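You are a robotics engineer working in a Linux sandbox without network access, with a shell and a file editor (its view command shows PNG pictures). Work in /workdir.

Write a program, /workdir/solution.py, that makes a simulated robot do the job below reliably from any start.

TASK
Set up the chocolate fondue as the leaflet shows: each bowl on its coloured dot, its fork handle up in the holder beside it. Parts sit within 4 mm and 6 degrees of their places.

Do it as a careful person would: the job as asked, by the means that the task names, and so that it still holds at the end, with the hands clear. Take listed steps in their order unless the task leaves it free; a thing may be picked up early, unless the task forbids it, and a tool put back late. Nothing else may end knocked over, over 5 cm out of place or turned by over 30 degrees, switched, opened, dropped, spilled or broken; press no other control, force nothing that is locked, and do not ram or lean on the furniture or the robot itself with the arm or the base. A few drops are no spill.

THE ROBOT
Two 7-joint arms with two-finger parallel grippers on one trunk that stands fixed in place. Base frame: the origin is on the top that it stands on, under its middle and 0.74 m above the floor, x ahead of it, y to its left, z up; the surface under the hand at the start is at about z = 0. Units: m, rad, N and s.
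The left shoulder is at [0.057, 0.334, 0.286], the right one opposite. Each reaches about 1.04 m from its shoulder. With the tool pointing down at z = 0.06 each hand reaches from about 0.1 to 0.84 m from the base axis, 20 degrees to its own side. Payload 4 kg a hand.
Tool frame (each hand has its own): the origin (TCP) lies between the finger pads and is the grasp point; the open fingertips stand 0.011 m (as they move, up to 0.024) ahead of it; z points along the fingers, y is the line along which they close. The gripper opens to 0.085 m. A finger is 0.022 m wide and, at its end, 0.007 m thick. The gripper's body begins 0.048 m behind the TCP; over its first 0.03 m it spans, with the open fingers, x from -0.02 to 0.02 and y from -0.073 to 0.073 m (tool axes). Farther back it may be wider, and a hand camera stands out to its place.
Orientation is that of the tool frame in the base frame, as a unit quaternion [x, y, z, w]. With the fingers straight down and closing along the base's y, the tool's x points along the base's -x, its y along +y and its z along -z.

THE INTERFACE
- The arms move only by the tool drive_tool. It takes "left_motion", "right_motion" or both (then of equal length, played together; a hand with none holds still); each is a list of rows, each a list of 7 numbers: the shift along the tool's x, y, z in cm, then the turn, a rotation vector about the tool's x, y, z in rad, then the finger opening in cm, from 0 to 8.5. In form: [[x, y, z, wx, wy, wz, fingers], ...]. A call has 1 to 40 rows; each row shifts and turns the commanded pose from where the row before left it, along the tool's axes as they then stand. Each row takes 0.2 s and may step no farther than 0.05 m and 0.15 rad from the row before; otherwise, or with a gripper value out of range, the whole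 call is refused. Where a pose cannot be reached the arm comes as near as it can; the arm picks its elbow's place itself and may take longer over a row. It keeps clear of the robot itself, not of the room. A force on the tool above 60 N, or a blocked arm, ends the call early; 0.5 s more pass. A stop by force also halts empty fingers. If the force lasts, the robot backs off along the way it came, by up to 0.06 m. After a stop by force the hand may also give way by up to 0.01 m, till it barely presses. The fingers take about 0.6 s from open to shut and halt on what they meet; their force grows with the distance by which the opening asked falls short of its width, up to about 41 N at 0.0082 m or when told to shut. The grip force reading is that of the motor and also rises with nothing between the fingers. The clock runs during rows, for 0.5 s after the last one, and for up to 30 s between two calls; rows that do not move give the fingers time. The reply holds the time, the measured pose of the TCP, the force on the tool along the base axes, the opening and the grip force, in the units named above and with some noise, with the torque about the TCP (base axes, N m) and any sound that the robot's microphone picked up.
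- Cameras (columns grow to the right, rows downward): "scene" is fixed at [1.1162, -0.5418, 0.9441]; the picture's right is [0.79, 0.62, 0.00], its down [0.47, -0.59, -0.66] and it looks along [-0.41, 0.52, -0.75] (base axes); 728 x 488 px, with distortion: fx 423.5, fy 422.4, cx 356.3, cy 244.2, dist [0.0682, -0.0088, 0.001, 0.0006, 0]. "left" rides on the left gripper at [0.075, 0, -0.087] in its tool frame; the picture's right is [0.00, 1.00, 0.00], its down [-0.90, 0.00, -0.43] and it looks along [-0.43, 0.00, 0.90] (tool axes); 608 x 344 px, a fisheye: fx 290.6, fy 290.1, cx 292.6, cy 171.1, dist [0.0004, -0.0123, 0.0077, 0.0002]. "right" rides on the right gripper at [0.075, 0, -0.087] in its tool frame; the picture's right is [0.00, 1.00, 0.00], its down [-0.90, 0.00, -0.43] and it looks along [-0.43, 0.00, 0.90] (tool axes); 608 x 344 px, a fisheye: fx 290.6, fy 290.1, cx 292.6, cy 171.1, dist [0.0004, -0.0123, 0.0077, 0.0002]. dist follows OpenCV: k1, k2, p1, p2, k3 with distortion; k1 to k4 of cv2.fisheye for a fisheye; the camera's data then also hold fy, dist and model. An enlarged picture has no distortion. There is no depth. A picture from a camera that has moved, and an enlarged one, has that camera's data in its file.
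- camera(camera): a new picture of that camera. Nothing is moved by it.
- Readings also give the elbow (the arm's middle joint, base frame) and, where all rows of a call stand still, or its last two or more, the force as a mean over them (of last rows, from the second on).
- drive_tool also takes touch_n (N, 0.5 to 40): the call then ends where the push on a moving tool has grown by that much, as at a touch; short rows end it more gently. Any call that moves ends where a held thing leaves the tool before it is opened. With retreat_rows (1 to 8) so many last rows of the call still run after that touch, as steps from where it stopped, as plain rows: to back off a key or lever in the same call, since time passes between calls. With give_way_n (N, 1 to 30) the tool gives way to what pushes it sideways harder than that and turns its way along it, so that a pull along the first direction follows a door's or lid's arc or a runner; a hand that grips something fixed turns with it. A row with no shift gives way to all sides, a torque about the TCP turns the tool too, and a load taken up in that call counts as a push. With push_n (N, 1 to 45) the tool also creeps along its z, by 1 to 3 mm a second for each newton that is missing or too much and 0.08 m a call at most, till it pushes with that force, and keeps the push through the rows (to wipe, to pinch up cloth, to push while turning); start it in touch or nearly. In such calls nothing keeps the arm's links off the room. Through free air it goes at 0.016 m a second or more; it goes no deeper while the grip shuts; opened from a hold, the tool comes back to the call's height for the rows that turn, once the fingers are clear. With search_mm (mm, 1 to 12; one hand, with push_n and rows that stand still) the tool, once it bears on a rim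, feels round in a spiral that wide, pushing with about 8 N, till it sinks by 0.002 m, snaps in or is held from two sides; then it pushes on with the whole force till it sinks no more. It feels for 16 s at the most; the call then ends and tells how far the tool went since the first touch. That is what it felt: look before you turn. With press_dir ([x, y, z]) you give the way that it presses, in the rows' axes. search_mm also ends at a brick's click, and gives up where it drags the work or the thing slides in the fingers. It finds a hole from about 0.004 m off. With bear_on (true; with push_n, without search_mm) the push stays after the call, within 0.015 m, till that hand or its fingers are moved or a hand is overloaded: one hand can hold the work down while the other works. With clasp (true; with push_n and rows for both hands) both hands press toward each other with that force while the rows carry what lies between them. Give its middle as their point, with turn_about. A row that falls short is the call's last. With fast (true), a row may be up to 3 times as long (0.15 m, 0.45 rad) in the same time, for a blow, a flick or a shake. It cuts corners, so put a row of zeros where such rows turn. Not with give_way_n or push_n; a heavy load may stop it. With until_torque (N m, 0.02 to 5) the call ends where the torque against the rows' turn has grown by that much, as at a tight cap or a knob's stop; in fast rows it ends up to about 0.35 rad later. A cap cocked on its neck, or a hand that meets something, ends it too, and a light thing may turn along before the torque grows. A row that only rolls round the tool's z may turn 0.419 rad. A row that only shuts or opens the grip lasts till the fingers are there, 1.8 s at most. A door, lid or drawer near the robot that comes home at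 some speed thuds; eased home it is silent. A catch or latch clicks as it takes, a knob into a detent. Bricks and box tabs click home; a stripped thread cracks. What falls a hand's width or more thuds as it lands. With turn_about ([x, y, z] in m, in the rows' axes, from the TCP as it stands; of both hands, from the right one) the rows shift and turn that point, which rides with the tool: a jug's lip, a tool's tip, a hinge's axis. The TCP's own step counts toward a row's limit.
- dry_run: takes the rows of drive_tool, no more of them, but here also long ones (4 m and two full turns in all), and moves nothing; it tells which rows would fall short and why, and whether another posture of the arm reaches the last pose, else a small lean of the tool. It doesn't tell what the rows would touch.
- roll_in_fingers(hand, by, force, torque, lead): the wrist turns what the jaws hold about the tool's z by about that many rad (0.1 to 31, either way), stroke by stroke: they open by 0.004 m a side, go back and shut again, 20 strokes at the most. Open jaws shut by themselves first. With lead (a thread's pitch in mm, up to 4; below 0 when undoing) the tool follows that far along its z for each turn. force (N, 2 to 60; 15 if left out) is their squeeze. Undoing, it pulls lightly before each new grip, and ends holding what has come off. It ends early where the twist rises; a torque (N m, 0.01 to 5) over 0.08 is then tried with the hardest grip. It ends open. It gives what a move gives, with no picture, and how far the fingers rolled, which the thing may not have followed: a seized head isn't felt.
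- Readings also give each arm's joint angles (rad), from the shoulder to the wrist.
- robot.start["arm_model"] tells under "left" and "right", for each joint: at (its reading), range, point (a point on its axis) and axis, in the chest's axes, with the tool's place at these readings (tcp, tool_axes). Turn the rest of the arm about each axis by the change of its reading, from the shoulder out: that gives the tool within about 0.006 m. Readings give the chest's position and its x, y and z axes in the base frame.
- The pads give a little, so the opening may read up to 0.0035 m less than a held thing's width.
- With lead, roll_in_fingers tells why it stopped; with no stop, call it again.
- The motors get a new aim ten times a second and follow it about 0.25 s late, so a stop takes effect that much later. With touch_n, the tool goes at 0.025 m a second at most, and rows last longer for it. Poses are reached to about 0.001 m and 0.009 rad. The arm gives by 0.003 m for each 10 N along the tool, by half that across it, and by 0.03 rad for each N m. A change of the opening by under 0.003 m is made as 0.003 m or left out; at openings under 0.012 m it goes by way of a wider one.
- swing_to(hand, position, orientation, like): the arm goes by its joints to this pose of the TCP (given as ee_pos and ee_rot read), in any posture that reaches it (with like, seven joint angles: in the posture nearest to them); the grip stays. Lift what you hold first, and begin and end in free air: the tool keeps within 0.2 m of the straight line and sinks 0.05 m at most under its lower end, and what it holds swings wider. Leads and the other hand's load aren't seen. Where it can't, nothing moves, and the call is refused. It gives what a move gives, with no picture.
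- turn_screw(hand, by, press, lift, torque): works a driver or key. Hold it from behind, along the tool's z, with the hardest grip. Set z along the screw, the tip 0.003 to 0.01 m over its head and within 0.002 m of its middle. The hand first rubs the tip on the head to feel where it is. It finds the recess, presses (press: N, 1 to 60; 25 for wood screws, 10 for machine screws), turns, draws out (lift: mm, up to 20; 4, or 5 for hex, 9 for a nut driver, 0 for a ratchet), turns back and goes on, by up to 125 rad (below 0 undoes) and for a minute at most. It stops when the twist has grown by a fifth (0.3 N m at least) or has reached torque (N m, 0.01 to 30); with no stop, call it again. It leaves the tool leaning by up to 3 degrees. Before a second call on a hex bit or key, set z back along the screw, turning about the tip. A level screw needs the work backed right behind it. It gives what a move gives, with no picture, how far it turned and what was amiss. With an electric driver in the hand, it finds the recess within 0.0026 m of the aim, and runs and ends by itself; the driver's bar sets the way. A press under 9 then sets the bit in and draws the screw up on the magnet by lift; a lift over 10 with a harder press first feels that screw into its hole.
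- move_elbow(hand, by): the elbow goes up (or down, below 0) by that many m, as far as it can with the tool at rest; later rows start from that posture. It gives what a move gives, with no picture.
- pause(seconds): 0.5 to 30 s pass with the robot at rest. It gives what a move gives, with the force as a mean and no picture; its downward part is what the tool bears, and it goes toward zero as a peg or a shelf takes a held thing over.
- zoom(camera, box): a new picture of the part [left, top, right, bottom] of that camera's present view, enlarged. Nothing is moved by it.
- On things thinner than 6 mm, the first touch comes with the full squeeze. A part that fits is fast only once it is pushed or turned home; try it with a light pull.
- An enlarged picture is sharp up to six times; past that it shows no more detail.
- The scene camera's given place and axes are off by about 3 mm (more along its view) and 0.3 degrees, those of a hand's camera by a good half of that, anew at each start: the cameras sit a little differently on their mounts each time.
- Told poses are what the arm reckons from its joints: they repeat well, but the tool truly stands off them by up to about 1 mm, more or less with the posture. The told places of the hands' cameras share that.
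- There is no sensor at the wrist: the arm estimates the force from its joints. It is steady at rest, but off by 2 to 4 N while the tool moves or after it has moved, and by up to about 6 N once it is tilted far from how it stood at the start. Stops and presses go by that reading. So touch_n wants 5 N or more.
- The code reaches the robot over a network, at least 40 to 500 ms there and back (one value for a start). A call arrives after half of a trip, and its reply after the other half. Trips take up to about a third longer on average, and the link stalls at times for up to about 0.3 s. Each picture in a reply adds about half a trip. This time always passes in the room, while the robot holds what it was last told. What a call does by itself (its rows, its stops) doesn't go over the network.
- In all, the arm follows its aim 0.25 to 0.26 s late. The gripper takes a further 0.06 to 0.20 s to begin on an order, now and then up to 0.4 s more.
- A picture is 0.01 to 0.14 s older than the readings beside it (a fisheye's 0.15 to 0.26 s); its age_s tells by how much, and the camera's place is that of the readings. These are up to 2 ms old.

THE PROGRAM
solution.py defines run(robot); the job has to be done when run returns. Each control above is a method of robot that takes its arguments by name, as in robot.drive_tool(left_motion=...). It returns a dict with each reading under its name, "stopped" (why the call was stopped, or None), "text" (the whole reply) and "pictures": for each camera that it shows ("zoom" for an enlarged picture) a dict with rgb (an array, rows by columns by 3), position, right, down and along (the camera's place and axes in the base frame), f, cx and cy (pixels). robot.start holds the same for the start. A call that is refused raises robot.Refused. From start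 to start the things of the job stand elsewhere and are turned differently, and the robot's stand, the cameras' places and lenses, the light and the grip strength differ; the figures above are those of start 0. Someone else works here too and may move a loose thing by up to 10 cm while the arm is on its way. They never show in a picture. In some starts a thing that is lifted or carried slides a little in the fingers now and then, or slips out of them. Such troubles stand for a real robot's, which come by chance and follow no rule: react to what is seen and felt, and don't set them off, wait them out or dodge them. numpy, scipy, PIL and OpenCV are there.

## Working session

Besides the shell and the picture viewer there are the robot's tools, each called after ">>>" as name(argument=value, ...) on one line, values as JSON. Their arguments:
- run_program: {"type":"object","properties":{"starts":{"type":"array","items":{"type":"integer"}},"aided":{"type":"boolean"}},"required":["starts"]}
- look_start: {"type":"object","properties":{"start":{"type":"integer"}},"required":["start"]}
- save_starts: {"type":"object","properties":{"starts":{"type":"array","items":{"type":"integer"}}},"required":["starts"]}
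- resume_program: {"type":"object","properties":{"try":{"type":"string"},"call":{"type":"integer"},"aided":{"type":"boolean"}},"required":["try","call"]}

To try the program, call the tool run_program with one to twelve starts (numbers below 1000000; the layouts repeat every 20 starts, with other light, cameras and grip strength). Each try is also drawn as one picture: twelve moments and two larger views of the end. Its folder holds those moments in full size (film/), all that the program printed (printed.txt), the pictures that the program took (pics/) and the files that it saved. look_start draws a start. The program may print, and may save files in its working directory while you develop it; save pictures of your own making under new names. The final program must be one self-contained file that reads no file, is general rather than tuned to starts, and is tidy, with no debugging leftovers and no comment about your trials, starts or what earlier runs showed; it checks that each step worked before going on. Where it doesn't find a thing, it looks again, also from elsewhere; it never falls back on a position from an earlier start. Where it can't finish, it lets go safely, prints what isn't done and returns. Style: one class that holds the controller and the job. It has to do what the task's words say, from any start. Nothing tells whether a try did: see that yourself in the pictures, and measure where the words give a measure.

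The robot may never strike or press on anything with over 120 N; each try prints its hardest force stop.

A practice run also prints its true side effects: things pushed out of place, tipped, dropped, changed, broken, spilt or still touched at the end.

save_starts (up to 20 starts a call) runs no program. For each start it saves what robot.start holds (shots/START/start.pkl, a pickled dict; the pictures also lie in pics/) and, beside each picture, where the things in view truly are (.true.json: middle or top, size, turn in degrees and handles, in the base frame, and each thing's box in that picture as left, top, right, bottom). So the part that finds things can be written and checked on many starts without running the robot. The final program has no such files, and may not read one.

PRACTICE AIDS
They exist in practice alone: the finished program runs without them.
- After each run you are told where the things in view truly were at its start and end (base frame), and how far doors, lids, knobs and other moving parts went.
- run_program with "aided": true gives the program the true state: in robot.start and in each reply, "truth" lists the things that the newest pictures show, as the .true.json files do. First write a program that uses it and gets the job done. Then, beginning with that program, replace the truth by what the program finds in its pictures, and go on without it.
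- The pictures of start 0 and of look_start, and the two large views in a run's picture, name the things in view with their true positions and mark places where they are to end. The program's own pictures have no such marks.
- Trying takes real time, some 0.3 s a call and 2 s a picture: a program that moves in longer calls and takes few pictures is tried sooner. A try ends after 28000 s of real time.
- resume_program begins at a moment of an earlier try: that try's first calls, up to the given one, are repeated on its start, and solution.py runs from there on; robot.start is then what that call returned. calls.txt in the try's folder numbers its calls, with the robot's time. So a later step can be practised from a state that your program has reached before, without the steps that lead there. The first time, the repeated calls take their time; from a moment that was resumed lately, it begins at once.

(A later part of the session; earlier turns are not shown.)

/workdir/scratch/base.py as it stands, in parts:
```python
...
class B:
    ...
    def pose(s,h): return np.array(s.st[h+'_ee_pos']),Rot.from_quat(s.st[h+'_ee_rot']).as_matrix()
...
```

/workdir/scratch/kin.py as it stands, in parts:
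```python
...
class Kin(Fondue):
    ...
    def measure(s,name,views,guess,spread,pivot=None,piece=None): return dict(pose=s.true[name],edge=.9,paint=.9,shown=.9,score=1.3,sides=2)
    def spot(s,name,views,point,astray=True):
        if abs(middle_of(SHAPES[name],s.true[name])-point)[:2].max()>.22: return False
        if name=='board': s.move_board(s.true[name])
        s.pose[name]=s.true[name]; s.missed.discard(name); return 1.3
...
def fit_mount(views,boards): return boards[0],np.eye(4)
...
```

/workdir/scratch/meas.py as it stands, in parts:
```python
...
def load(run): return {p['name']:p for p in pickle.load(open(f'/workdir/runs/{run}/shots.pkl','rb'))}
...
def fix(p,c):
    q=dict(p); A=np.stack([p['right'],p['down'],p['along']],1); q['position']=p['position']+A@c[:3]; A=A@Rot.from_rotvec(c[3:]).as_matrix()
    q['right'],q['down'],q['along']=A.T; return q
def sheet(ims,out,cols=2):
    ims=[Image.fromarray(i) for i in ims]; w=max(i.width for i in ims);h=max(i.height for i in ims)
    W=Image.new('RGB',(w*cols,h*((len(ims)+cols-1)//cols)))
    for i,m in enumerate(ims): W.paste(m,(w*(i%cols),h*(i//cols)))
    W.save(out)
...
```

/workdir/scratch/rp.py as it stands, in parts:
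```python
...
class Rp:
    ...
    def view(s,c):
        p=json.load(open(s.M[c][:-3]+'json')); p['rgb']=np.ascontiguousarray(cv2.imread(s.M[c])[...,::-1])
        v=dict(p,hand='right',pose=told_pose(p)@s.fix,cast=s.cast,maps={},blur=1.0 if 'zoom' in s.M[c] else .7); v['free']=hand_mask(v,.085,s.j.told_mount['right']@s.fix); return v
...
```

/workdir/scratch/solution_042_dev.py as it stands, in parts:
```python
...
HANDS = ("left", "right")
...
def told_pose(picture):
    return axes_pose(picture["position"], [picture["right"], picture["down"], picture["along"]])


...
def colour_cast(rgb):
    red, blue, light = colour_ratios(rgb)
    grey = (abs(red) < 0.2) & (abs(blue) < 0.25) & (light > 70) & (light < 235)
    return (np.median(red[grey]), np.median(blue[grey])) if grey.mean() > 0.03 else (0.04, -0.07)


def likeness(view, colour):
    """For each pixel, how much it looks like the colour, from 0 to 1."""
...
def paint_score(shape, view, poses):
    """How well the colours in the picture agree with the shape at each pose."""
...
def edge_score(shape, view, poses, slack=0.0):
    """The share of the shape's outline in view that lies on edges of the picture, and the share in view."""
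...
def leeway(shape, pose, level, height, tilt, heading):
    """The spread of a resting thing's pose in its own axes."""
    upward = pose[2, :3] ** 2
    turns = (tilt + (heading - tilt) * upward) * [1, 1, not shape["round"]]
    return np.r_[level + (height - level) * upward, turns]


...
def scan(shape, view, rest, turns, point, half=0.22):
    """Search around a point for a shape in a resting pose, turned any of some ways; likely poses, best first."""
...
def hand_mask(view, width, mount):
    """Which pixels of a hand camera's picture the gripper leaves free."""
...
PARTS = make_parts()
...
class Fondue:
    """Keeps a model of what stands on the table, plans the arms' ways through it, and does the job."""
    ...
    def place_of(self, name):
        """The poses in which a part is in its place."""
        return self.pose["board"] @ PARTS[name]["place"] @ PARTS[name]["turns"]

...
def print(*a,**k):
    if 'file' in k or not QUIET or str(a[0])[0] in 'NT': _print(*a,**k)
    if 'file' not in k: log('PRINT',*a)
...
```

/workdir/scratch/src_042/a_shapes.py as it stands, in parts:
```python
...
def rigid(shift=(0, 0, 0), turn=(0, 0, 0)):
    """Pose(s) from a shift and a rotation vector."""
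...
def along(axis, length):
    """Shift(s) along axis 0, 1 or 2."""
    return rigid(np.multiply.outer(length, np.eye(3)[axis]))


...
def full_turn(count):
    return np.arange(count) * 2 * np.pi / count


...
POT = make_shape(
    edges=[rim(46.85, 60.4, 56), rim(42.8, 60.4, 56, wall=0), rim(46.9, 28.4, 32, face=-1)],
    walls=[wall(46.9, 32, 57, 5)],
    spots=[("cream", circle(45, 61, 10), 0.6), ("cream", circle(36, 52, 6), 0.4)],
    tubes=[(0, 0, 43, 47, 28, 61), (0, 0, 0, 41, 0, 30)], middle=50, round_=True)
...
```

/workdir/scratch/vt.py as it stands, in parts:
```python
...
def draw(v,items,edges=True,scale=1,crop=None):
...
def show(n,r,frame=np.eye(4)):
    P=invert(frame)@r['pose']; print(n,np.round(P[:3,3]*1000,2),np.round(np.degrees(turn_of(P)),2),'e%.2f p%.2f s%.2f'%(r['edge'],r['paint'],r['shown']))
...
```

View /workdir/scratch/a.png

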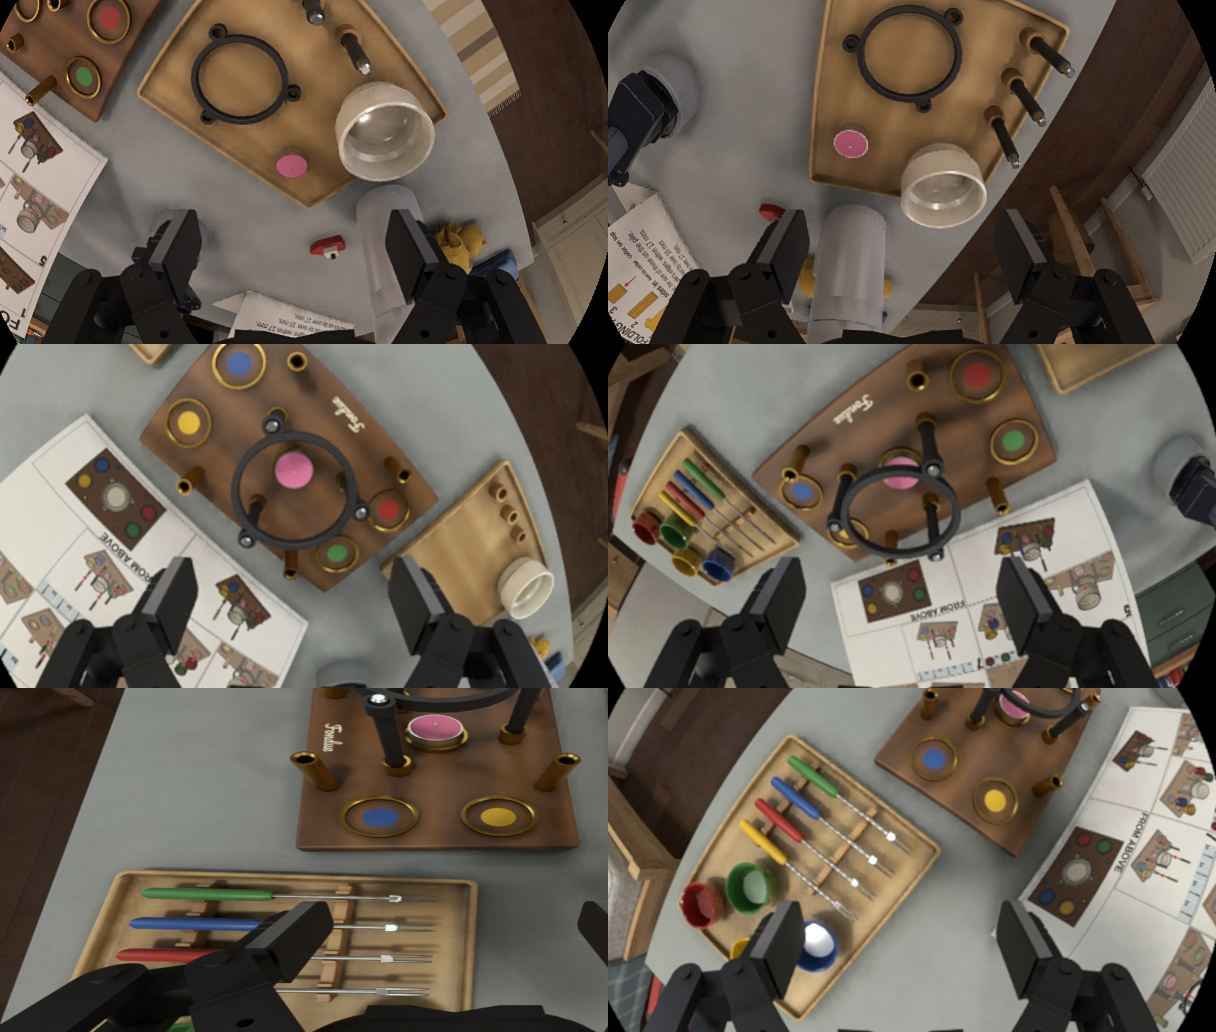

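```bash
cd /workdir/scratch && cat ../src/a_shapes.py | sed -n 100,262p; cat > t10.py <<'E'
from rp import *
r=Rp('043_start608',8,rigid([.398,.09,0],[0,0,np.radians(46-90)]),(25,27,29)); j=r.j
print(r.cast, np.round(r.board[:3,3]*1000,1))
V=[r.view(c) for c in (31,33)]
P=rigid([.223,-.281,.005])
f=j.measure('pot',V,P,leeway(POT,P,.004,.005,.03,.04)); show('truth',f)
for v in V:
    print('paint',paint_score(POT,v,f['pose'][None]),edge_score(POT,v,f['pose'][None]))
    for p in scan(POT,v,along(2,.005),full_turn(1),np.array([.21,-.19,.02])):
        show('scan',j.measure('pot',V,p,leeway(POT,p,.004,.005,.03,.04)))
sheet([draw(v,[(POT,f['pose'])]) for v in V]+[np.repeat((255*likeness(v,'cream')).astype('u1')[...,None],3,2) for v in V],'a.png',2)
E
python3 t10.py
```

```text
    return rigid(origin, lean_of(direction, 1.0))


def lean_of(direction, sign=-1.0):
    """The shortest turn from the vertical (down or up, by the sign) to a direction."""
    side = np.cross([0, 0, sign], direction)
    return side / (length(side) + 1e-12) * np.arctan2(length(side), sign * direction[2])


def cheapest(costs, most):
    """The flat indices of the lowest costs that aren't endless."""
    return np.argsort(costs, None)[:min(most, np.isfinite(costs).sum())]


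def full_turn(count):
    return np.arange(count) * 2 * np.pi / count


DOWN = about(1, np.pi)


# ---------------------------------------------------------------- shapes
# A shape has its z along its axis and its origin in the middle of its foot. It consists of
#   edges:  rows of point, direction and the normals of the two faces that meet there,
#   walls:  rows of x, y, z, radius and side, for the outline of round walls,
#   spots:  rows of colour, points and weight: where a colour shows (or, below 0, does not),
#   tubes:  x, y, inner and outer radius, lower and upper z; and boxes: middle and half sizes.

def circle(r, z, count, x=0.0, y=0.0):
    angles = full_turn(count) + 0.05
    return np.stack([x + r * np.cos(angles), y + r * np.sin(angles), np.full(count, float(z))], 1)


def rim(r, z, count, x=0.0, y=0.0, face=1, wall=1):
    """A round edge between a face (1 up, -1 down, 0 hidden) and a wall (1 outer, -1 inner, 0 hidden)."""
    out = circle(1, 0, count)
    return np.hstack([circle(r, z, count, x, y) * MM, np.cross([0, 0, 1], out),
                      np.tile([0, 0, face], (count, 1)), wall * out])


def border(half_x, half_y, z, count, x=0.0, y=0.0):
    """The four upper edges of a box."""
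    rows = []
    for out, side in ((np.array([1, 0, 0]), np.array([0, 1, 0])), (np.array([0, 1, 0]), np.array([1, 0, 0]))):
        for sign in (-1, 1):
            for share in np.linspace(-0.88, 0.88, count):
                point = (sign * out + share * side) * [half_x, half_y, 0] + [x, y, z]
                rows.append([*point * MM, *side, 0, 0, 1, 0, 0, 0])
    return np.array(rows)


def wall(r, low, high, count, x=0.0, y=0.0):
    return np.array([[x * MM, y * MM, z * MM, r * MM, side]
                     for z in np.linspace(low, high, count) for side in (-1, 1)])


def rod(low, high, count, x=0.0, y=0.0):
    return np.array([[x, y, z] for z in np.linspace(low, high, count)])


def make_solid(tubes=(), boxes=()):
    tubes, boxes = (np.array(rows, float).reshape(-1, 6) * MM for rows in (tubes, boxes))
    x, y, _, r, low, high = tubes.T
    corners = np.vstack([boxes[:, :3] - boxes[:, 3:], boxes[:, :3] + boxes[:, 3:],
                         np.stack([x - r, y - r, low], 1), np.stack([x + r, y + r, high], 1)])
    return dict(tubes=tubes, boxes=boxes, low=corners.min(0), high=corners.max(0))


def make_shape(edges, spots, walls=(), tubes=(), boxes=(), middle=0.0, round_=False):
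    return dict(make_solid(tubes, boxes), edges=np.vstack(edges), walls=np.vstack([np.zeros((0, 5)), *walls]),
                spots=[(colour, np.array(points) * MM, weight) for colour, points, weight in spots],
                middle=middle * MM, round=round_)


BOARD_TOP = 18
DOTS = {"green": (-40, -112), "red": (40, -112), "yellow": (-40, 112), "blue": (40, 112)}
HOLDERS = {colour: (76 * np.sign(x), 70 * np.sign(y)) for colour, (x, y) in DOTS.items()}
SOCKETS = [(55.4 * np.cos(a), 55.4 * np.sin(a)) for a in full_turn(3) + np.pi]
LEG_CUPS = [(77.5, y) for y in (12, 59, 106)]

BOARD = make_shape(
    edges=[rim(23, 24, 24), rim(20.2, 22.5, 16, wall=0), border(94.75, 149.75, 15.5, 8)]
    + [rim(r, z, 20, *at, wall=0) for at in DOTS.values() for r, z in ((12, 18), (26, 23))]
    + [rim(r, z, 14, *at, wall=0) for at in SOCKETS for r, z in ((9.5, 34), (6.4, 32.5))]
    + [rim(r, z, 14, *at, wall=0) for at in HOLDERS.values() for r, z in ((8, 63), (4.9, 61.4))],
    walls=[wall(7.9, 28, 56, 4, *at) for at in HOLDERS.values()],
    spots=[(colour, circle(6, 18, 3, *at), 0.25) for colour, at in DOTS.items()],
    tubes=[(0, 0, 19.5, 23, 0, 24)] + [(*at, 22.5, 26, 0, 23) for at in DOTS.values()]
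    + [(*at, 6.4, 9.5, 0, 34) for at in SOCKETS] + [(*at, 5, 8, 0, 63) for at in HOLDERS.values()],
    boxes=[(0, 0, 9, 95, 150, 9)], middle=18)


def holder_shape(at):
    """One of the board's fork holders by itself, in the board's axes."""
    return make_shape(edges=[rim(8, 63, 24, *at, wall=0), rim(4.9, 61.4, 16, *at, wall=0), rim(8, 18, 16, *at, face=0)],
                      walls=[wall(7.9, 22, 59, 12, *at)], spots=[], tubes=[(*at, 5, 8, 18, 63)])


def tray_shape(edges, tubes=(), boxes=()):
    rims = [(s * 110, 0, 7, 2.5, 135, 8) for s in (-1, 1)] + [(0, s * 132.5, 7, 112.5, 2.5, 8) for s in (-1, 1)]
    floor = [(x, y, 5) for x in (-95, -30, 30, 95) for y in (-120, -40, 40, 120)]
    around = [(x, y, 0) for x in (-130, 130) for y in (-100, 0, 100)]
    return make_shape(edges=[border(112.5, 135, 12, 12), border(108.5, 131, 14, 12), *edges], tubes=tubes,
                      spots=[("wood", floor, 1), ("wood", around, -0.5)],
                      boxes=[(0, 0, 0, 112.5, 135, 5), *rims, *boxes], middle=13)


POT_TRAY = tray_shape([rim(10, 25, 10, *at) for at in LEG_CUPS], tubes=[(*at, 6.8, 10, 0, 25) for at in LEG_CUPS])
FORK_TRAY = tray_shape([border(3.75, 56, z, 10, x, -65)[:20] for x, z in ((-28.5, 21), (55.7, 17))],
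                       boxes=[(x, -65, 12, 3.75, 56, 12) for x in (-28.5, 55.7)])

# The leaflet is its printed face, with its z out of the paper; it leans back from its lower edge.
LEAFLET = make_shape(
    edges=[border(152.5, 210, 0, 16), border(35.5, 54.5, 0, 5, 105.5, 101)],
    spots=[("brown", [(78, 100, 0), (105, 65, 0), (105, 135, 0), (-67, -150, 0), (-55, -70, 0), (-55, -30, 0)], 1),
           ("brown", [(20, 150, 0), (105, -170, 0), (105, 0, 0), (105, 185, 0), (-130, 100, 0)], -1)],
    boxes=[(0, 0, -3, 155, 215, 5)])
LEAFLET_REST = about(1, np.radians(60.5)) @ along(0, -0.1525)

TEALIGHT = make_shape(
    edges=[rim(18, 16, 40, wall=0), rim(19, 15.5, 40), rim(19, 0.5, 16, face=-1)],
    spots=[("pink", circle(13, 16, 8), 1), ("pink", circle(26, 16, 8), -0.7)],
    tubes=[(0, 0, 0, 19, 0, 16)], middle=10, round_=True)

LEG = make_shape(
    edges=[rim(6, 74.8, 20), rim(4, 85.6, 14), rim(6, 1, 24, face=-1)],
    walls=[wall(6, 4, 73, 24), wall(4, 78, 85, 4)],
    spots=[("black", rod(25, 68, 7), 1), ("black", rod(82, 86, 2), -0.2),
           ("black", np.vstack([circle(16, z, 4) for z in (40, 60)]), -0.6)],
    tubes=[(0, 0, 0, 6, 0, 75), (0, 0, 0, 4, 75, 87)], middle=50, round_=True)
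LEG_REVERSED = along(2, 75 * MM) @ about(1, np.pi)
LEG_PROPPED = along(2, 19 * MM) @ about(1, 1.0)  # leaning on a holder, from the board or from a socket
LEG_PIN = dict(spots=[("any", rod(79, 83, 2) * MM, -0.15)])  # bare steel, which tells a lying leg's ends apart

RING = make_shape(
    edges=[rim(48.5, 9, 48), rim(42.5, 9, 48, wall=0), rim(48.5, 0, 36, face=0), rim(42.5, 0, 36, face=0, wall=-1)]
    + [rim(7.85, 9, 18, *at) for at in SOCKETS] + [rim(4.85, 8, 10, *at, wall=0) for at in SOCKETS],
    spots=[("black", circle(45.3, 7, 12), 0.7), ("black", circle(33, 7, 6), -0.7),
           ("black", np.vstack([circle(5.5, 7, 3, *at) for at in SOCKETS]), 0.3)],
    tubes=[(0, 0, 42.3, 48.3, 0, 9)] + [(*at, 4.6, 7.7, 0, 9) for at in SOCKETS], middle=7)

POT = make_shape(
    edges=[rim(46.85, 60.4, 56), rim(42.8, 60.4, 56, wall=0), rim(46.9, 28.4, 32, face=-1)],
    walls=[wall(46.9, 32, 57, 5)],
    spots=[("cream", circle(45, 61, 10), 0.6), ("cream", circle(36, 52, 6), 0.4)],
    tubes=[(0, 0, 43, 47, 28, 61), (0, 0, 0, 41, 0, 30)], middle=50, round_=True)


def bowl_shape(colour):
    return make_shape(
        edges=[rim(27.8, 34.4, 48), rim(24.8, 34.4, 48, wall=0), rim(26.9, 11.9, 28, face=-1)],
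        walls=[wall(27.6, 18, 32, 4)],
        spots=[(colour, circle(26, 34, 10), 1), (colour, circle(40, 30, 8), -0.5)],
        tubes=[(0, 0, 0, 28, 0, 35)], middle=28, round_=True)


def fork_shape(colour):
    return make_shape(
        edges=[rim(4, 97.6, 20, face=-1), rim(4.4, 170.4, 20)],
        walls=[wall(6, 104, 166, 16), wall(1.7, 33, 93, 18)],
        spots=[(colour, rod(100, 167, 8), 1), (colour, np.vstack([rod(84, 90, 2), rod(178, 184, 2)]), -0.5),
               (colour, np.vstack([circle(15, z, 4) for z in (115, 150)]), -0.4)],
        tubes=[(0, 0, 0, 6, 96, 171), (0, 0, 0, 1.8, 30, 96), (0, 0, 0, 3.7, 0, 31)], middle=130, round_=True)Traceback (most recent call last):
  File "/workdir/scratch/t10.py", line 2, in <module>
    r=Rp('043_start608',8,rigid([.398,.09,0],[0,0,np.radians(46-90)]),(25,27,29)); j=r.j
  File "/workdir/scratch/rp.py", line 9, in __init__
    class R: start=pickle.load(open(f'/workdir/shots/{layout}/start.pkl','rb'))
  File "/workdir/scratch/rp.py", line 9, in R
    class R: start=pickle.load(open(f'/workdir/shots/{layout}/start.pkl','rb'))
                               ~~~~^^^^^^^^^^^^^^^^^^^^^^^^^^^^^^^^^^^^^^^^^^^
FileNotFoundError: [Errno 2] No such file or directory: '/workdir/shots/8/start.pkl'
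```

View /workdir/scratch/a.png

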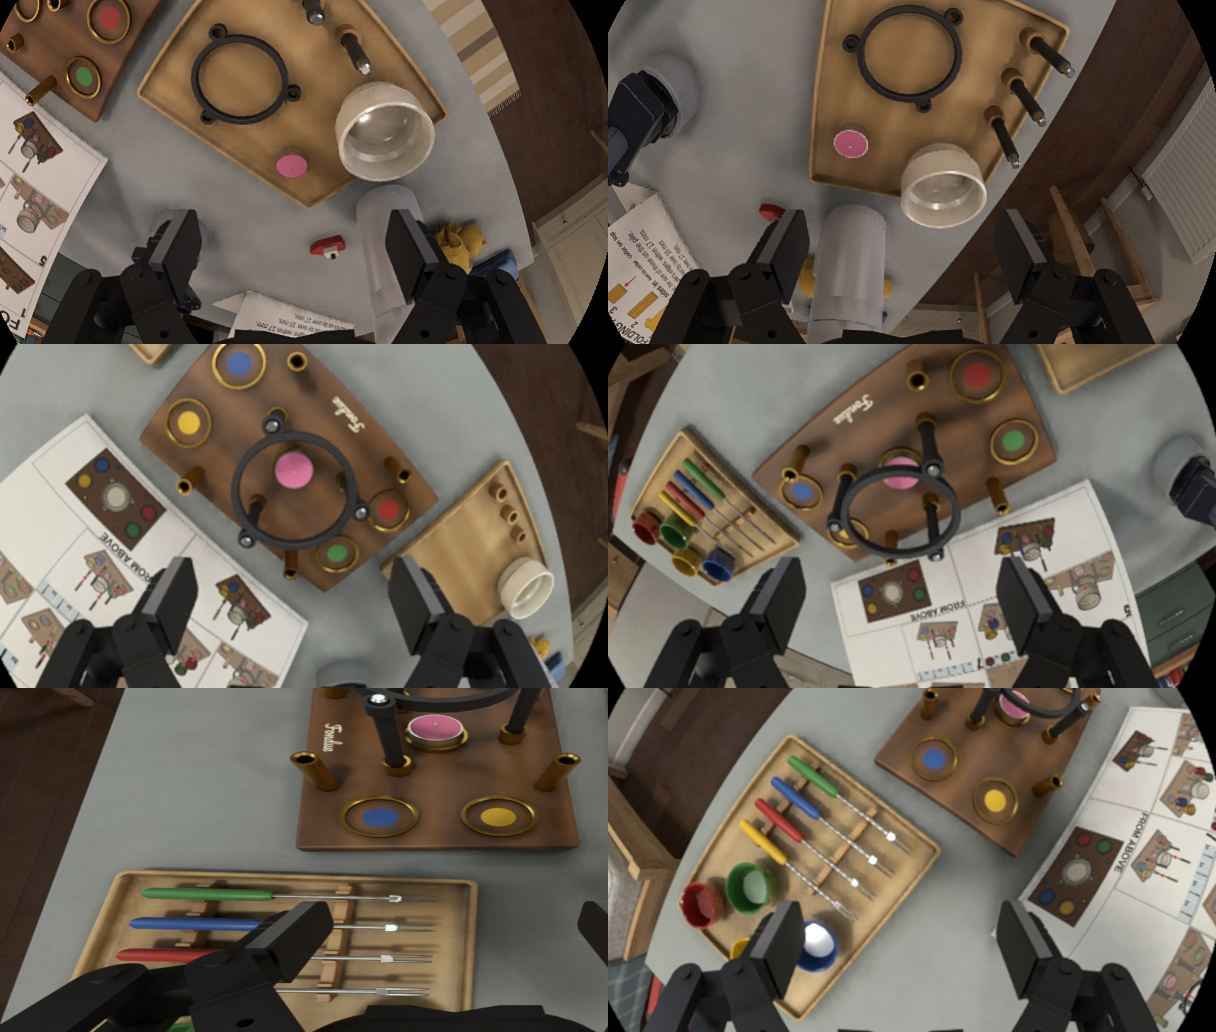

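>>> save_starts(starts=[608,606,612,615,605,607])

```text
shots/608: start.pkl, pics/000_scene.true.json, pics/000_right.true.json, pics/000_left.true.json
shots/606: start.pkl, pics/000_scene.true.json, pics/000_right.true.json, pics/000_left.true.json
shots/612: start.pkl, pics/000_scene.true.json, pics/000_right.true.json, pics/000_left.true.json
shots/615: start.pkl, pics/000_scene.true.json, pics/000_right.true.json, pics/000_left.true.json
shots/605: start.pkl, pics/000_scene.true.json, pics/000_right.true.json, pics/000_left.true.json
shots/607: start.pkl, pics/000_scene.true.json, pics/000_right.true.json, pics/000_left.true.json
```

```bash
cd /workdir/scratch && ls ../shots | tr '\n' ' '; sed -i "s/'043_start608',8,/'043_start608',608,/" t10.py && python3 t10.py
```

```text
0 1 10 11 12 13 14 15 16 17 18 19 2 23 28 4 43 48 5 6 605 606 607 608 612 615 7 9 (np.float32(0.10129618), np.float32(-0.09486133)) [ 3.975e+02  8.940e+01 -3.000e-01]
truth [ 223.19 -281.61    4.83] [-0.15  0.2   0.  ] e0.92 p0.28 s0.99
paint [0.27497226] (array([0.92041579]), array([0.99264706]))
scan [ 223.19 -281.62    4.82] [-0.15  0.21  0.  ] e0.92 p0.28 s0.99
scan [ 229.33 -275.48   12.23] [-0.25 -0.01  0.  ] e0.64 p0.28 s0.99
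scan [ 301.58 -149.41    3.6 ] [0.1  0.22 0.  ] e0.21 p0.67 s0.98
scan [ 280.12 -126.4     7.4 ] [ 0.13 -0.09 -0.  ] e0.27 p0.71 s0.99
paint [0.28756358] (array([0.92870887]), array([0.99270073]))
scan [ 223.25 -281.55    4.89] [-0.14  0.18 -0.  ] e0.93 p0.28 s0.99
scan [ 273.66 -114.12   -2.26] [-0.13 -0.21 -0.  ] e0.33 p0.57 s0.99
scan [ 239.31 -253.49    5.8 ] [ 0.24 -0.04  0.  ] e0.23 p0.68 s0.99
```

View /workdir/scratch/a.png

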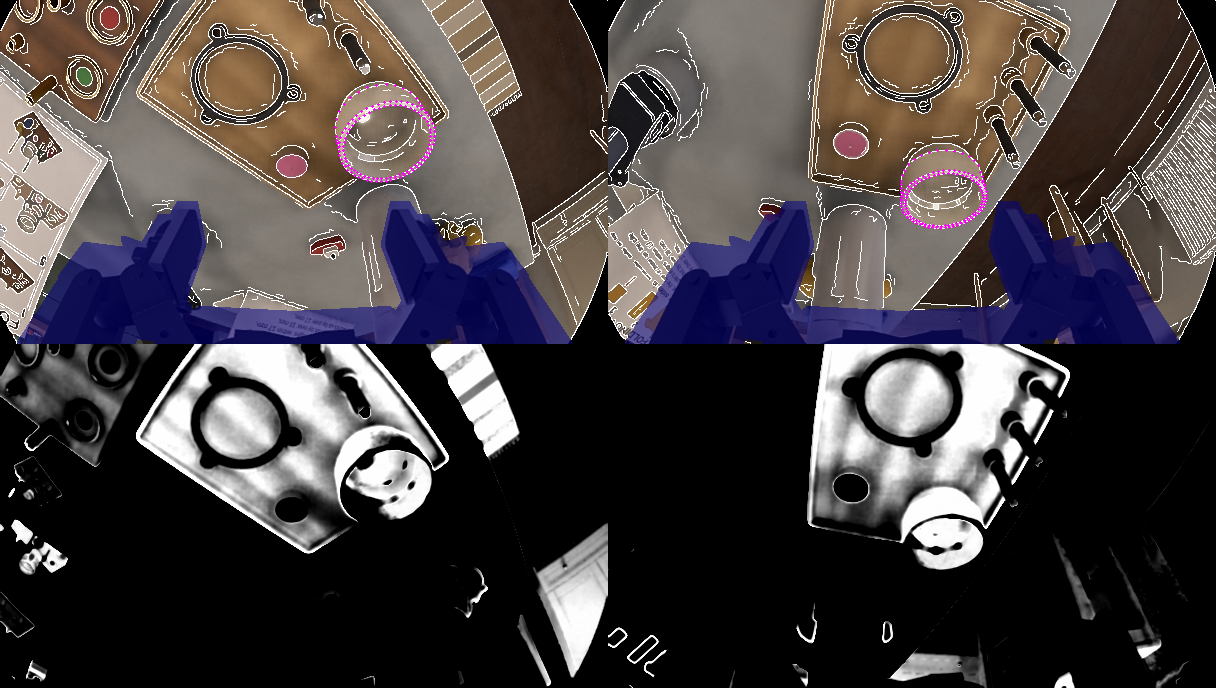

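```bash
cd /workdir/scratch && cat > t11.py <<'E'
from vt import *
import json,re
for d in sorted(glob.glob('/workdir/runs/03[57]_start*')+glob.glob('/workdir/runs/043_start*')):
    out=d.split('/')[-1]
    for h in ('left','right'):
        fs=sorted(glob.glob(d+f'/pics/*_{h}.png'),key=lambda f:int(f.split('/')[-1].split('_')[0]))
        cs=[colour_cast(cv2.imread(f)[...,::-1]) for f in fs[:7]]
        out+=' | %s start %.2f %.2f later '%(h[0],*cs[0])+' '.join('%.2f %.2f;'%c for c in cs[1:4])
    print(out)
E
python3 t11.py
```

```text
035_start400 | l start 0.05 -0.09 later 0.06 -0.10; 0.07 -0.10; 0.05 -0.08; | r start 0.06 -0.13 later 0.09 -0.15; 0.10 -0.15; 0.06 -0.14;
035_start401 | l start 0.05 -0.11 later 0.06 -0.12; 0.06 -0.12; 0.06 -0.12; | r start 0.06 -0.12 later 0.08 -0.12; 0.09 -0.13; 0.06 -0.12;
035_start402 | l start 0.01 -0.03 later 0.04 -0.05; 0.05 -0.05; 0.01 -0.03; | r start 0.01 -0.04 later 0.02 -0.04; 0.04 -0.05; 0.01 -0.04;
035_start404 | l start -0.03 -0.07 later -0.00 -0.07; 0.01 -0.08; -0.02 -0.07; | r start 0.01 -0.07 later 0.02 -0.08; 0.04 -0.08; 0.01 -0.07;
035_start405 | l start -0.01 -0.01 later 0.00 -0.02; 0.00 -0.01; -0.00 -0.01; | r start -0.00 -0.01 later 0.03 -0.02; 0.04 -0.03; -0.00 -0.01;
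035_start406 | l start 0.03 -0.03 later 0.04 -0.03; 0.04 -0.03; 0.03 -0.03; | r start -0.00 -0.00 later 0.03 -0.03; 0.03 -0.03; 0.00 -0.00;
035_start407 | l start 0.05 -0.11 later 0.06 -0.09; 0.07 -0.12; 0.06 -0.11; | r start 0.03 -0.09 later 0.03 -0.10; 0.04 -0.10; 0.02 -0.08;
035_start409 | l start 0.03 -0.06 later 0.05 -0.07; 0.06 -0.07; 0.03 -0.06; | r start 0.03 -0.06 later 0.05 -0.07; 0.06 -0.07; 0.03 -0.06;
035_start412 | l start 0.04 -0.11 later 0.04 -0.12; 0.04 -0.11; | r start -0.04 -0.07 later -0.03 -0.08; -0.03 -0.07; -0.02 -0.07;
035_start414 | l start 0.04 -0.06 later 0.03 -0.04; 0.05 -0.04; 0.04 -0.06; | r start 0.06 -0.08 later 0.06 -0.07; 0.05 -0.07; 0.05 -0.06;
037_start500 | l start 0.03 -0.09 later 0.04 -0.10; 0.04 -0.11; 0.03 -0.09; | r start 0.06 -0.13 later 0.09 -0.15; 0.09 -0.15; 0.06 -0.13;
037_start503 | l start 0.05 -0.12 later 0.08 -0.13; 0.08 -0.13; 0.05 -0.12; | r start 0.11 -0.15 later 0.05 -0.12; 0.07 -0.14; 0.06 -0.13;
037_start504 | l start 0.03 -0.02 later 0.03 -0.01; 0.05 -0.02; 0.03 -0.03; | r start 0.03 -0.04 later 0.04 -0.05; 0.05 -0.04; 0.03 -0.03;
037_start508 | l start 0.00 -0.01 later 0.01 -0.01; 0.02 -0.02; 0.00 -0.00; | r start 0.07 -0.04 later 0.02 0.00; 0.03 0.00; 0.05 -0.01;
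037_start510 | l start 0.07 -0.11 later 0.08 -0.11; 0.08 -0.11; 0.08 -0.11; | r start 0.08 -0.09 later 0.10 -0.11; 0.10 -0.12; 0.07 -0.09;
037_start511 | l start 0.10 -0.10 later 0.10 -0.10; 0.10 -0.10; 0.10 -0.09; | r start 0.07 -0.07 later 0.11 -0.11; 0.10 -0.10; 0.06 -0.07;
037_start513 | l start 0.03 -0.11 later 0.06 -0.12; 0.05 -0.12; 0.04 -0.11; | r start 0.04 -0.11 later 0.08 -0.13; 0.08 -0.14; 0.07 -0.13;
037_start515 | l start 0.06 -0.09 later 0.06 -0.09; 0.06 -0.09; 0.06 -0.09; | r start -0.01 -0.08 later 0.01 -0.08; 0.02 -0.08; 0.02 -0.08;
037_start516 | l start 0.03 -0.10 later 0.02 -0.10; 0.03 -0.09; 0.02 -0.10; | r start 0.08 -0.13 later 0.08 -0.13; 0.08 -0.14; 0.07 -0.12;
037_start517 | l start 0.04 -0.09 later 0.06 -0.08; 0.07 -0.09; 0.04 -0.09; | r start 0.04 -0.07 later 0.05 -0.07; 0.04 -0.07; 0.04 -0.08;
037_start518 | l start 0.01 -0.06 later 0.01 -0.07; 0.01 -0.07; 0.01 -0.07; | r start 0.01 -0.04 later 0.03 -0.05; 0.03 -0.05; 0.04 -0.05;
037_start519 | l start 0.06 -0.08 later 0.06 -0.08; 0.06 -0.08; | r start 0.05 -0.06 later 0.07 -0.06; 0.08 -0.06; 0.08 -0.06;
043_start600 | l start -0.01 -0.08 later -0.01 -0.07; -0.01 -0.07; | r start -0.01 -0.06 later 0.03 -0.08; 0.03 -0.09; 0.03 -0.09;
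043_start601 | l start 0.05 -0.15 later 0.06 -0.15; 0.05 -0.14; 0.06 -0.16; | r start 0.02 -0.13 later 0.02 -0.12; 0.03 -0.12; 0.02 -0.13;
043_start602 | l start -0.00 -0.06 later 0.04 -0.07; 0.03 -0.07; -0.01 -0.06; | r start 0.04 -0.09 later 0.05 -0.10; 0.05 -0.10; 0.04 -0.09;
043_start603 | l start 0.06 -0.13 later 0.10 -0.14; 0.10 -0.14; 0.06 -0.13; | r start 0.11 -0.16 later 0.07 -0.14; 0.07 -0.14; 0.07 -0.15;
043_start605 | l start 0.08 -0.10 later 0.08 -0.10; 0.08 -0.10; | r start 0.06 -0.10 later 0.06 -0.10; 0.06 -0.10; 0.07 -0.10;
043_start606 | l start 0.09 -0.06 later 0.08 -0.06; 0.09 -0.06; | r start 0.07 -0.10 later 0.07 -0.11; 0.07 -0.11; 0.10 -0.11;
043_start607 | l start 0.06 -0.09 later 0.08 -0.11; 0.08 -0.11; 0.07 -0.10; | r start 0.05 -0.10 later 0.06 -0.11; 0.07 -0.11; 0.05 -0.11;
043_start608 | l start -0.02 -0.05 later 0.02 -0.06; 0.02 -0.05; 0.02 -0.05; | r start 0.10 -0.09 later 0.05 -0.06; 0.06 -0.06; 0.05 -0.06;
043_start609 | l start -0.02 -0.07 later -0.01 -0.08; -0.01 -0.07; -0.02 -0.07; | r start -0.02 -0.05 later 0.02 -0.07; 0.02 -0.07; -0.02 -0.05;
043_start612 | l start -0.00 -0.05 later -0.00 -0.05; -0.00 -0.05; | r start 0.02 -0.06 later 0.03 -0.07; 0.05 -0.08; 0.06 -0.09;
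043_start614 | l start 0.02 -0.10 later 0.06 -0.12; 0.06 -0.12; 0.02 -0.10; | r start 0.13 -0.17 later 0.14 -0.17; 0.14 -0.17; 0.14 -0.17;
043_start615 | l start 0.05 -0.08 later 0.05 -0.09; 0.08 -0.10; 0.05 -0.08; | r start -0.01 -0.07 later 0.02 -0.09; 0.03 -0.09; -0.01 -0.07;
```

```bash
cd /workdir/scratch && cat > rp2.py <<'E'
"""replay of clean runs from their pictures, both hands"""
from vt import *
import json
class Rp:
    def __init__(s,run,layout,board):
        s.d=d=f'/workdir/runs/{run}/'
        calls=[int(l.split()[0]) for l in open(d+'calls.txt') if l.split()[3] in('zoom','camera')]
        files=sorted([f for f in glob.glob(d+'pics/*.png') if '/000_' not in f],key=lambda f:int(f.split('/')[-1].split('_')[0])); s.M=dict(zip(calls,files))
        class R: start=pickle.load(open(f'/workdir/shots/{layout}/start.pkl','rb'))
        s.j=j=Fondue(R); s.cast={h:colour_cast(cv2.imread(d+f'pics/000_{h}.png')[...,::-1]) for h in HANDS}; s.fix={h:np.eye(4) for h in HANDS}; j.pose['board']=board
        z=[c for c in calls if 'zoom' in s.M[c]]
        for h,calib in (('left',z[:3]),('right',z[3:6])):
            V=[s.view(c,h) for c in calib]; F=[j.measure('board',[v],board,[.005,.005,.004,.005,.005,.02]) for v in V]
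            j.pose['board'],s.fix[h]=fit_mount(V,[f['pose'] for f in F]); s.board=j.pose['board']
    def view(s,c,h=None):
        h=h or s.M[c].split('_')[-1][:-4]
        p=json.load(open(s.M[c][:-3]+'json')); p['rgb']=np.ascontiguousarray(cv2.imread(s.M[c])[...,::-1])
        v=dict(p,hand=h,pose=told_pose(p)@s.fix[h],cast=s.cast[h],maps={},blur=1.0 if 'zoom' in s.M[c] else .7); v['free']=hand_mask(v,.085,s.j.told_mount[h]@s.fix[h]); return v
E
cat > t12.py <<'E'
from rp2 import *
r=Rp('043_start608',608,rigid([.398,.09,0],[0,0,np.radians(46-90)])); j=r.j; ims=[]
for n in list(PARTS)[:5]: j.pose[n]=j.place_of(n)[0]; j.done.add(n)
pt=np.array([.398,.09,.02])
for pair in [(162,164),(168,170),(174,176)]:
    V=[r.view(c) for c in pair]; sc=j.spot('pot',V,pt); print(pair,sc)
    if sc:
        f=j.measure('pot',V,j.pose['pot'],[1e-4]*5+[0]); show('pot',f); print(f['sides'],[edge_score(POT,v,f['pose'][None]) for v in V]); pt=f['pose'][:3,3]*[1,1,0]+[0,0,.02]
        ims+=[draw(v,[(POT,j.pose['pot'])],False) for v in V]
sheet(ims,'a.png',2)
E
python3 t12.py
```

```text
(162, 164) 0.8752094124299019
pot [525.97 170.15  19.03] [-24.    28.53  -0.14] e0.62 p0.72 s0.71
2 [(array([0.37594031]), array([0.28467153])), (array([0.71741913]), array([0.71014493]))]
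(168, 170) 0.8989610796826775
pot [612.5  216.72  28.39] [-43.84 -38.81   0.79] e0.56 p0.93 s0.99
2 [(array([0.28502484]), array([0.99264706])), (array([0.83786909]), array([0.99275362]))]
(174, 176) 0.8739302815522295
pot [621.   226.03  16.31] [-39.55 -34.74   0.91] e0.57 p0.85 s0.99
2 [(array([0.30413678]), array([0.99270073])), (array([0.83784701]), array([0.99270073]))]
```

View /workdir/scratch/a.png

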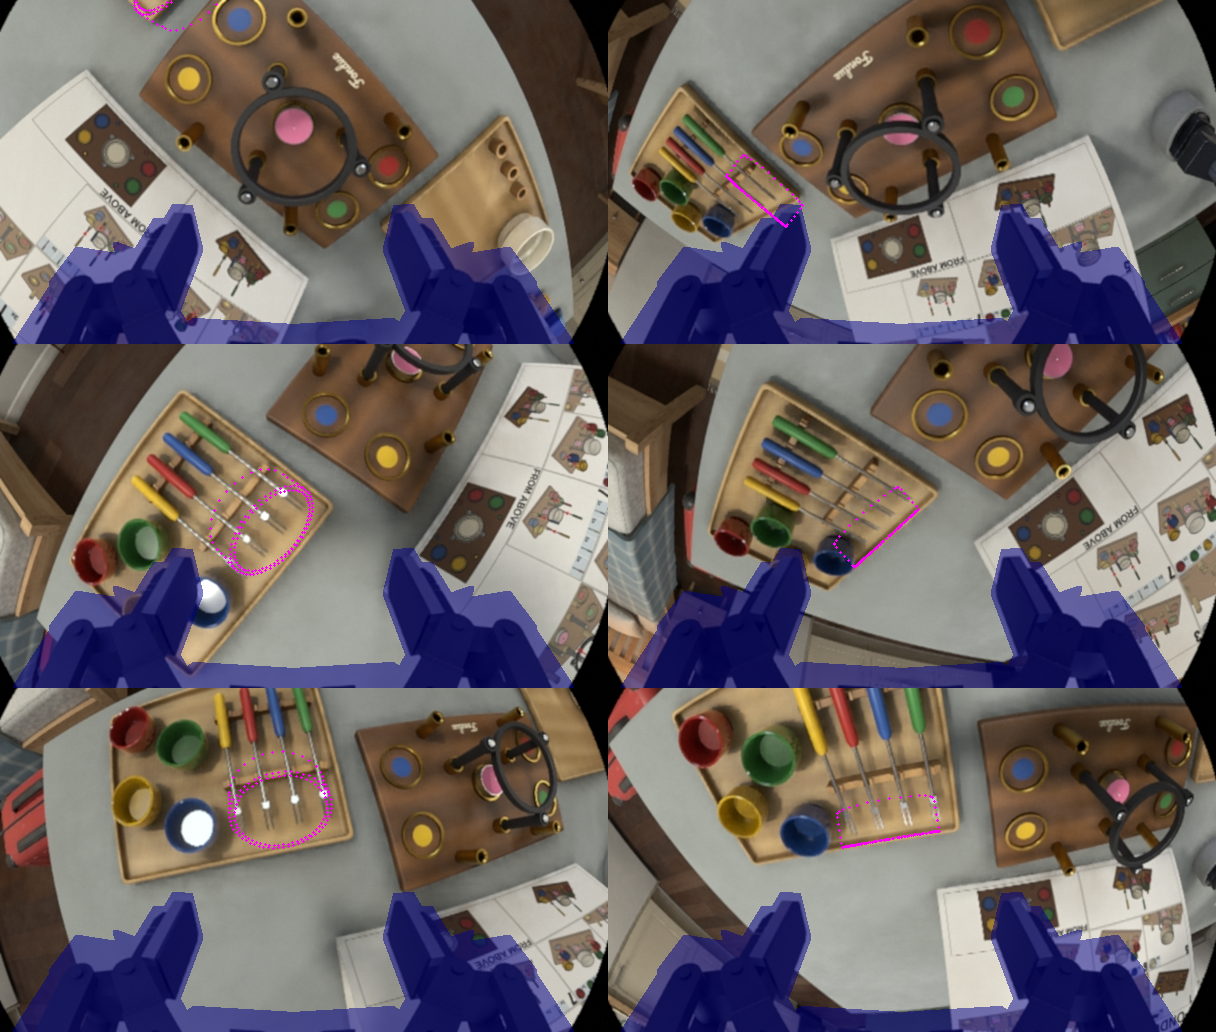

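```bash
cd /workdir && sed -n 60,221p src/c_body.py; for s in 606 612 600 605 615 608; do echo; echo $s; grep -n -i -B3 -A3 -E "refus" runs/043_start$s/calls.txt | awk '{$1=$1};1' | cut -d' ' -f1- | sed -E 's/^[0-9]+[-:]//' | tr '\n' ';' | cut -c1-900; done
```

```text
def tube_balls(tubes):
    """Balls that line the outside of tubes."""
    balls = []
    for x, y, _, outer, low, high in tubes:
        r = min(outer, (high - low) / 2, 8 * MM)
        for z in np.linspace(low + r, high - r, int(np.ceil((high - low - 2 * r) / max(1.5 * r, 6 * MM))) + 1):
            points = circle(outer - r, z, int(4 * (outer - r) / r) + 1, x, y)
            balls.append(np.c_[points, np.full(len(points), r)])
    return np.vstack(balls)


def gaps(solids, points, most=0.07):
    """The distance of points from the nearest of the solids, each a shape and its pose; below 0 inside."""
    flat = points.reshape(-1, 3)
    least = np.full(len(flat), most)
    for solid, pose in solids:
        local = apply(invert(pose), flat)
        near = np.flatnonzero(((local > solid["low"] - most) & (local < solid["high"] + most)).all(1))
        local = local[near]
        beyond = [abs(local - box[:3]) - box[3:] for box in solid["boxes"]]
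        for x, y, inner, outer, low, high in solid["tubes"]:
            r = np.hypot(local[:, 0] - x, local[:, 1] - y)
            beyond.append(np.stack([np.maximum(r - outer, inner - r) if inner else r - outer,
                                    np.maximum(local[:, 2] - high, low - local[:, 2])], 1))
        for out in beyond:
            least[near] = np.minimum(least[near], length(np.maximum(out, 0)) + np.minimum(out.max(1), 0))
    return least.reshape(points.shape[:-1])


def make_arm(model, chest):
    """An arm's joints in the base frame, each as a twist, from the robot's own model."""
    points, axes = apply(chest, np.array(model["point"])), np.array(model["axis"]) @ chest[:3, :3].T
    axes /= length(axes)[:, None]
    twists = np.zeros((7, 4, 4))
    twists[:, :3, :3] = np.cross(np.eye(3), axes[:, None])
    twists[:, :3, 3] = np.cross(points, axes)
    return dict(at=np.array(model["at"]), limits=np.array(model["range"]), points=points, axes=axes, twists=twists,
                tool=chest @ axes_pose(model["tcp"], model["tool_axes"]))


def forward(arm, angles):
    """The tool's pose and the joints' points and axes, for rows of joint angles."""
    turns = (angles - arm["at"])[..., None, None]
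    steps = np.eye(4) + np.sin(turns) * arm["twists"] + (1 - np.cos(turns)) * (arm["twists"] @ arm["twists"])
    for joint in range(1, 7):
        steps[:, joint] = steps[:, joint - 1] @ steps[:, joint]
    points = np.einsum("njab,jb->nja", steps[..., :3, :3], arm["points"]) + steps[..., :3, 3]
    return steps[:, 6] @ arm["tool"], points, np.einsum("njab,jb->nja", steps[..., :3, :3], arm["axes"])


def least_change(slopes, miss):
    """The smallest step of the joints toward closing a miss."""
    square = slopes.transpose(0, 2, 1) @ slopes + 1e-5 * np.eye(miss.shape[1])
    step = (slopes @ np.linalg.solve(square, miss[..., None]))[..., 0]
    return step * 0.5 / np.maximum(length(step), 0.5)[:, None]


def approach(arm, angles, pose):
    """One step of rows of joint angles toward a tool pose, and how far off they were."""
    tool, points, axes = forward(arm, angles)
    slopes = np.concatenate([np.cross(axes, tool[:, None, :3, 3] - points), 0.3 * axes], 2)
    miss = np.c_[pose[..., :3, 3] - tool[:, :3, 3], 0.3 * turn_of(pose @ invert(tool))]
    return angles + least_change(slopes, miss), length(miss)


def follow(arm, angles, path, spare=0.1):
    """The joint angles along a path of tool poses; None if the arm cannot follow with so much to spare."""
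    angles, trail = np.array([angles], float), []
    least = min(slack(arm, angles)[0] - 0.02, spare)
    for pose in path:
        for _ in range(3):
            angles, miss = approach(arm, angles, pose)
        if miss[0] > 2 * MM or slack(arm, angles)[0] < least:
            return None
        trail.append(angles[0])
    return np.array(trail)


def postures(arm, pose):
    """The easiest joint angles that reach a tool pose, for each of the wrist's two ways."""
    angles = np.array([[0, 0.8, elbow, 1.5, twist, bend, roll] for elbow in (-0.5, 0.5) for twist in (-1.3, 0, 1.3)
                       for bend in (-1.3, 1.3) for roll in (-1.8, 0, 1.8)])
    for _ in range(18):
        angles, miss = approach(arm, wrap(angles), pose)
    angles = angles[(miss < MM) & (slack(arm, angles) > 0.1) & (angles[:, 1] > 0) & (strain(angles) < 1)]
    angles = angles[np.argsort(strain(angles))]
    return angles[np.sort(np.unique(angles[:, 5] > 0, return_index=True)[1])]


def strain(angles):
    """Over 1 where the elbow has dropped far to a side, or the wrist is near an end of its travel."""
    return (abs(angles[..., [2, 4, 5, 6]]) / [1.15, 2.3, 1.85, 2.75]).max(-1)


def slack(arm, angles):
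    """How far joint angles are from the nearest limit; a straight elbow counts as one."""
    room = np.minimum(angles - arm["limits"][:, 0], arm["limits"][:, 1] - angles).min(1)
    return np.minimum(room, angles[:, 3] - 0.2)


def links(arm, angles):
    """The arm's corners from its foot to the gripper, and points along it from the middle of the upper arm on."""
    tool, points, _ = forward(arm, angles)
    points[:, 0, 2], points[:, 6] = 0, tool[:, :3, 3] - 0.18 * tool[:, :3, 2]
    corners, shares = points[:, [0, 1, 2, 3, 5, 6]], np.linspace(0, 1, 7)[:, None, None, None]
    return corners, np.concatenate(corners[:, 2:-1] * (1 - shares) + corners[:, 3:] * shares, 1)


def drawn_back(poses):
    """Where a tool goes after letting go: back along its fingers if it is level, else up."""
    level = poses[..., 2:3, 2:3] > -0.5
    return np.where(level, poses @ along(2, -0.03), along(2, 0.045) @ poses)


def eased(size):
    """The shares of a way, so many rows long, that are done after each row, with a gentle start and end."""
    rows = np.arange(int(np.ceil(size + 1.8)) if size > 0.3 else 1)
    steps = np.minimum(0.3 + 0.5 * np.minimum(rows, rows[::-1]), 1)
    return np.cumsum(steps) / steps.sum()


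def stretch(a, b, pace, long_way=False):
    """Tool poses, one a row, straight from a to b; the tool may spin the long way round."""
    leans = [lean_of(pose[:3, 2]) for pose in (a, b)]
    first, last = (turn_of(rigid(turn=-lean) @ pose @ DOWN)[2] for lean, pose in zip(leans, (a, b)))
    spin = wrap(last - first)
    spin -= 2 * np.pi * np.sign(spin) * long_way
    shift = b[:3, 3] - a[:3, 3]
    shares = eased(max(length(shift) / pace, (abs(spin) + length(leans[1] - leans[0])) / min(0.14, 5 * pace)))[:, None]
    leaned = rigid(a[:3, 3] + shares * shift, leans[0] + shares * (leans[1] - leans[0]))
    return leaned @ about(2, first + shares[:, 0] * spin) @ DOWN


def swing(arm, angles, posture):
    """Joint angles in a few steps to a posture. Shoulder and elbow keep the TCP near a straight line meanwhile."""
    steps = np.linspace(angles, posture, int(abs(posture - angles).max() / 0.6) + 2)
    line = np.linspace(*forward(arm, steps[[0, -1]])[0][:, :3, 3], len(steps))
    for _ in range(8):
        tool, points, axes = forward(arm, steps)
        slopes = np.cross(axes, tool[:, None, :3, 3] - points) * np.array([1, 1, 0, 1, 0, 0, 0])[:, None]
        steps += least_change(slopes, line - tool[:, :3, 3])
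        steps[1:-1, 3] = np.clip(steps[1:-1, 3], 0.4, 2.3)
    return steps[1:]


def is_swing(stage):
    return stage.ndim == 2


def trace(arm, angles, way):
    """The joint angles along a way, whose stages are tool poses or a swing; None if the arm cannot take it."""
    trail = angles[None]
    for stage in way:
        if is_swing(stage):
            more = np.concatenate(np.linspace(np.vstack([trail[-1:], stage[:-1]]), stage, 8, axis=1)[:, 1:])
        else:
            more = follow(arm, trail[-1], stage)
        if more is None:
            return None
        trail = np.vstack([trail, more])
    return trail

606

612

600

605

615

608
```

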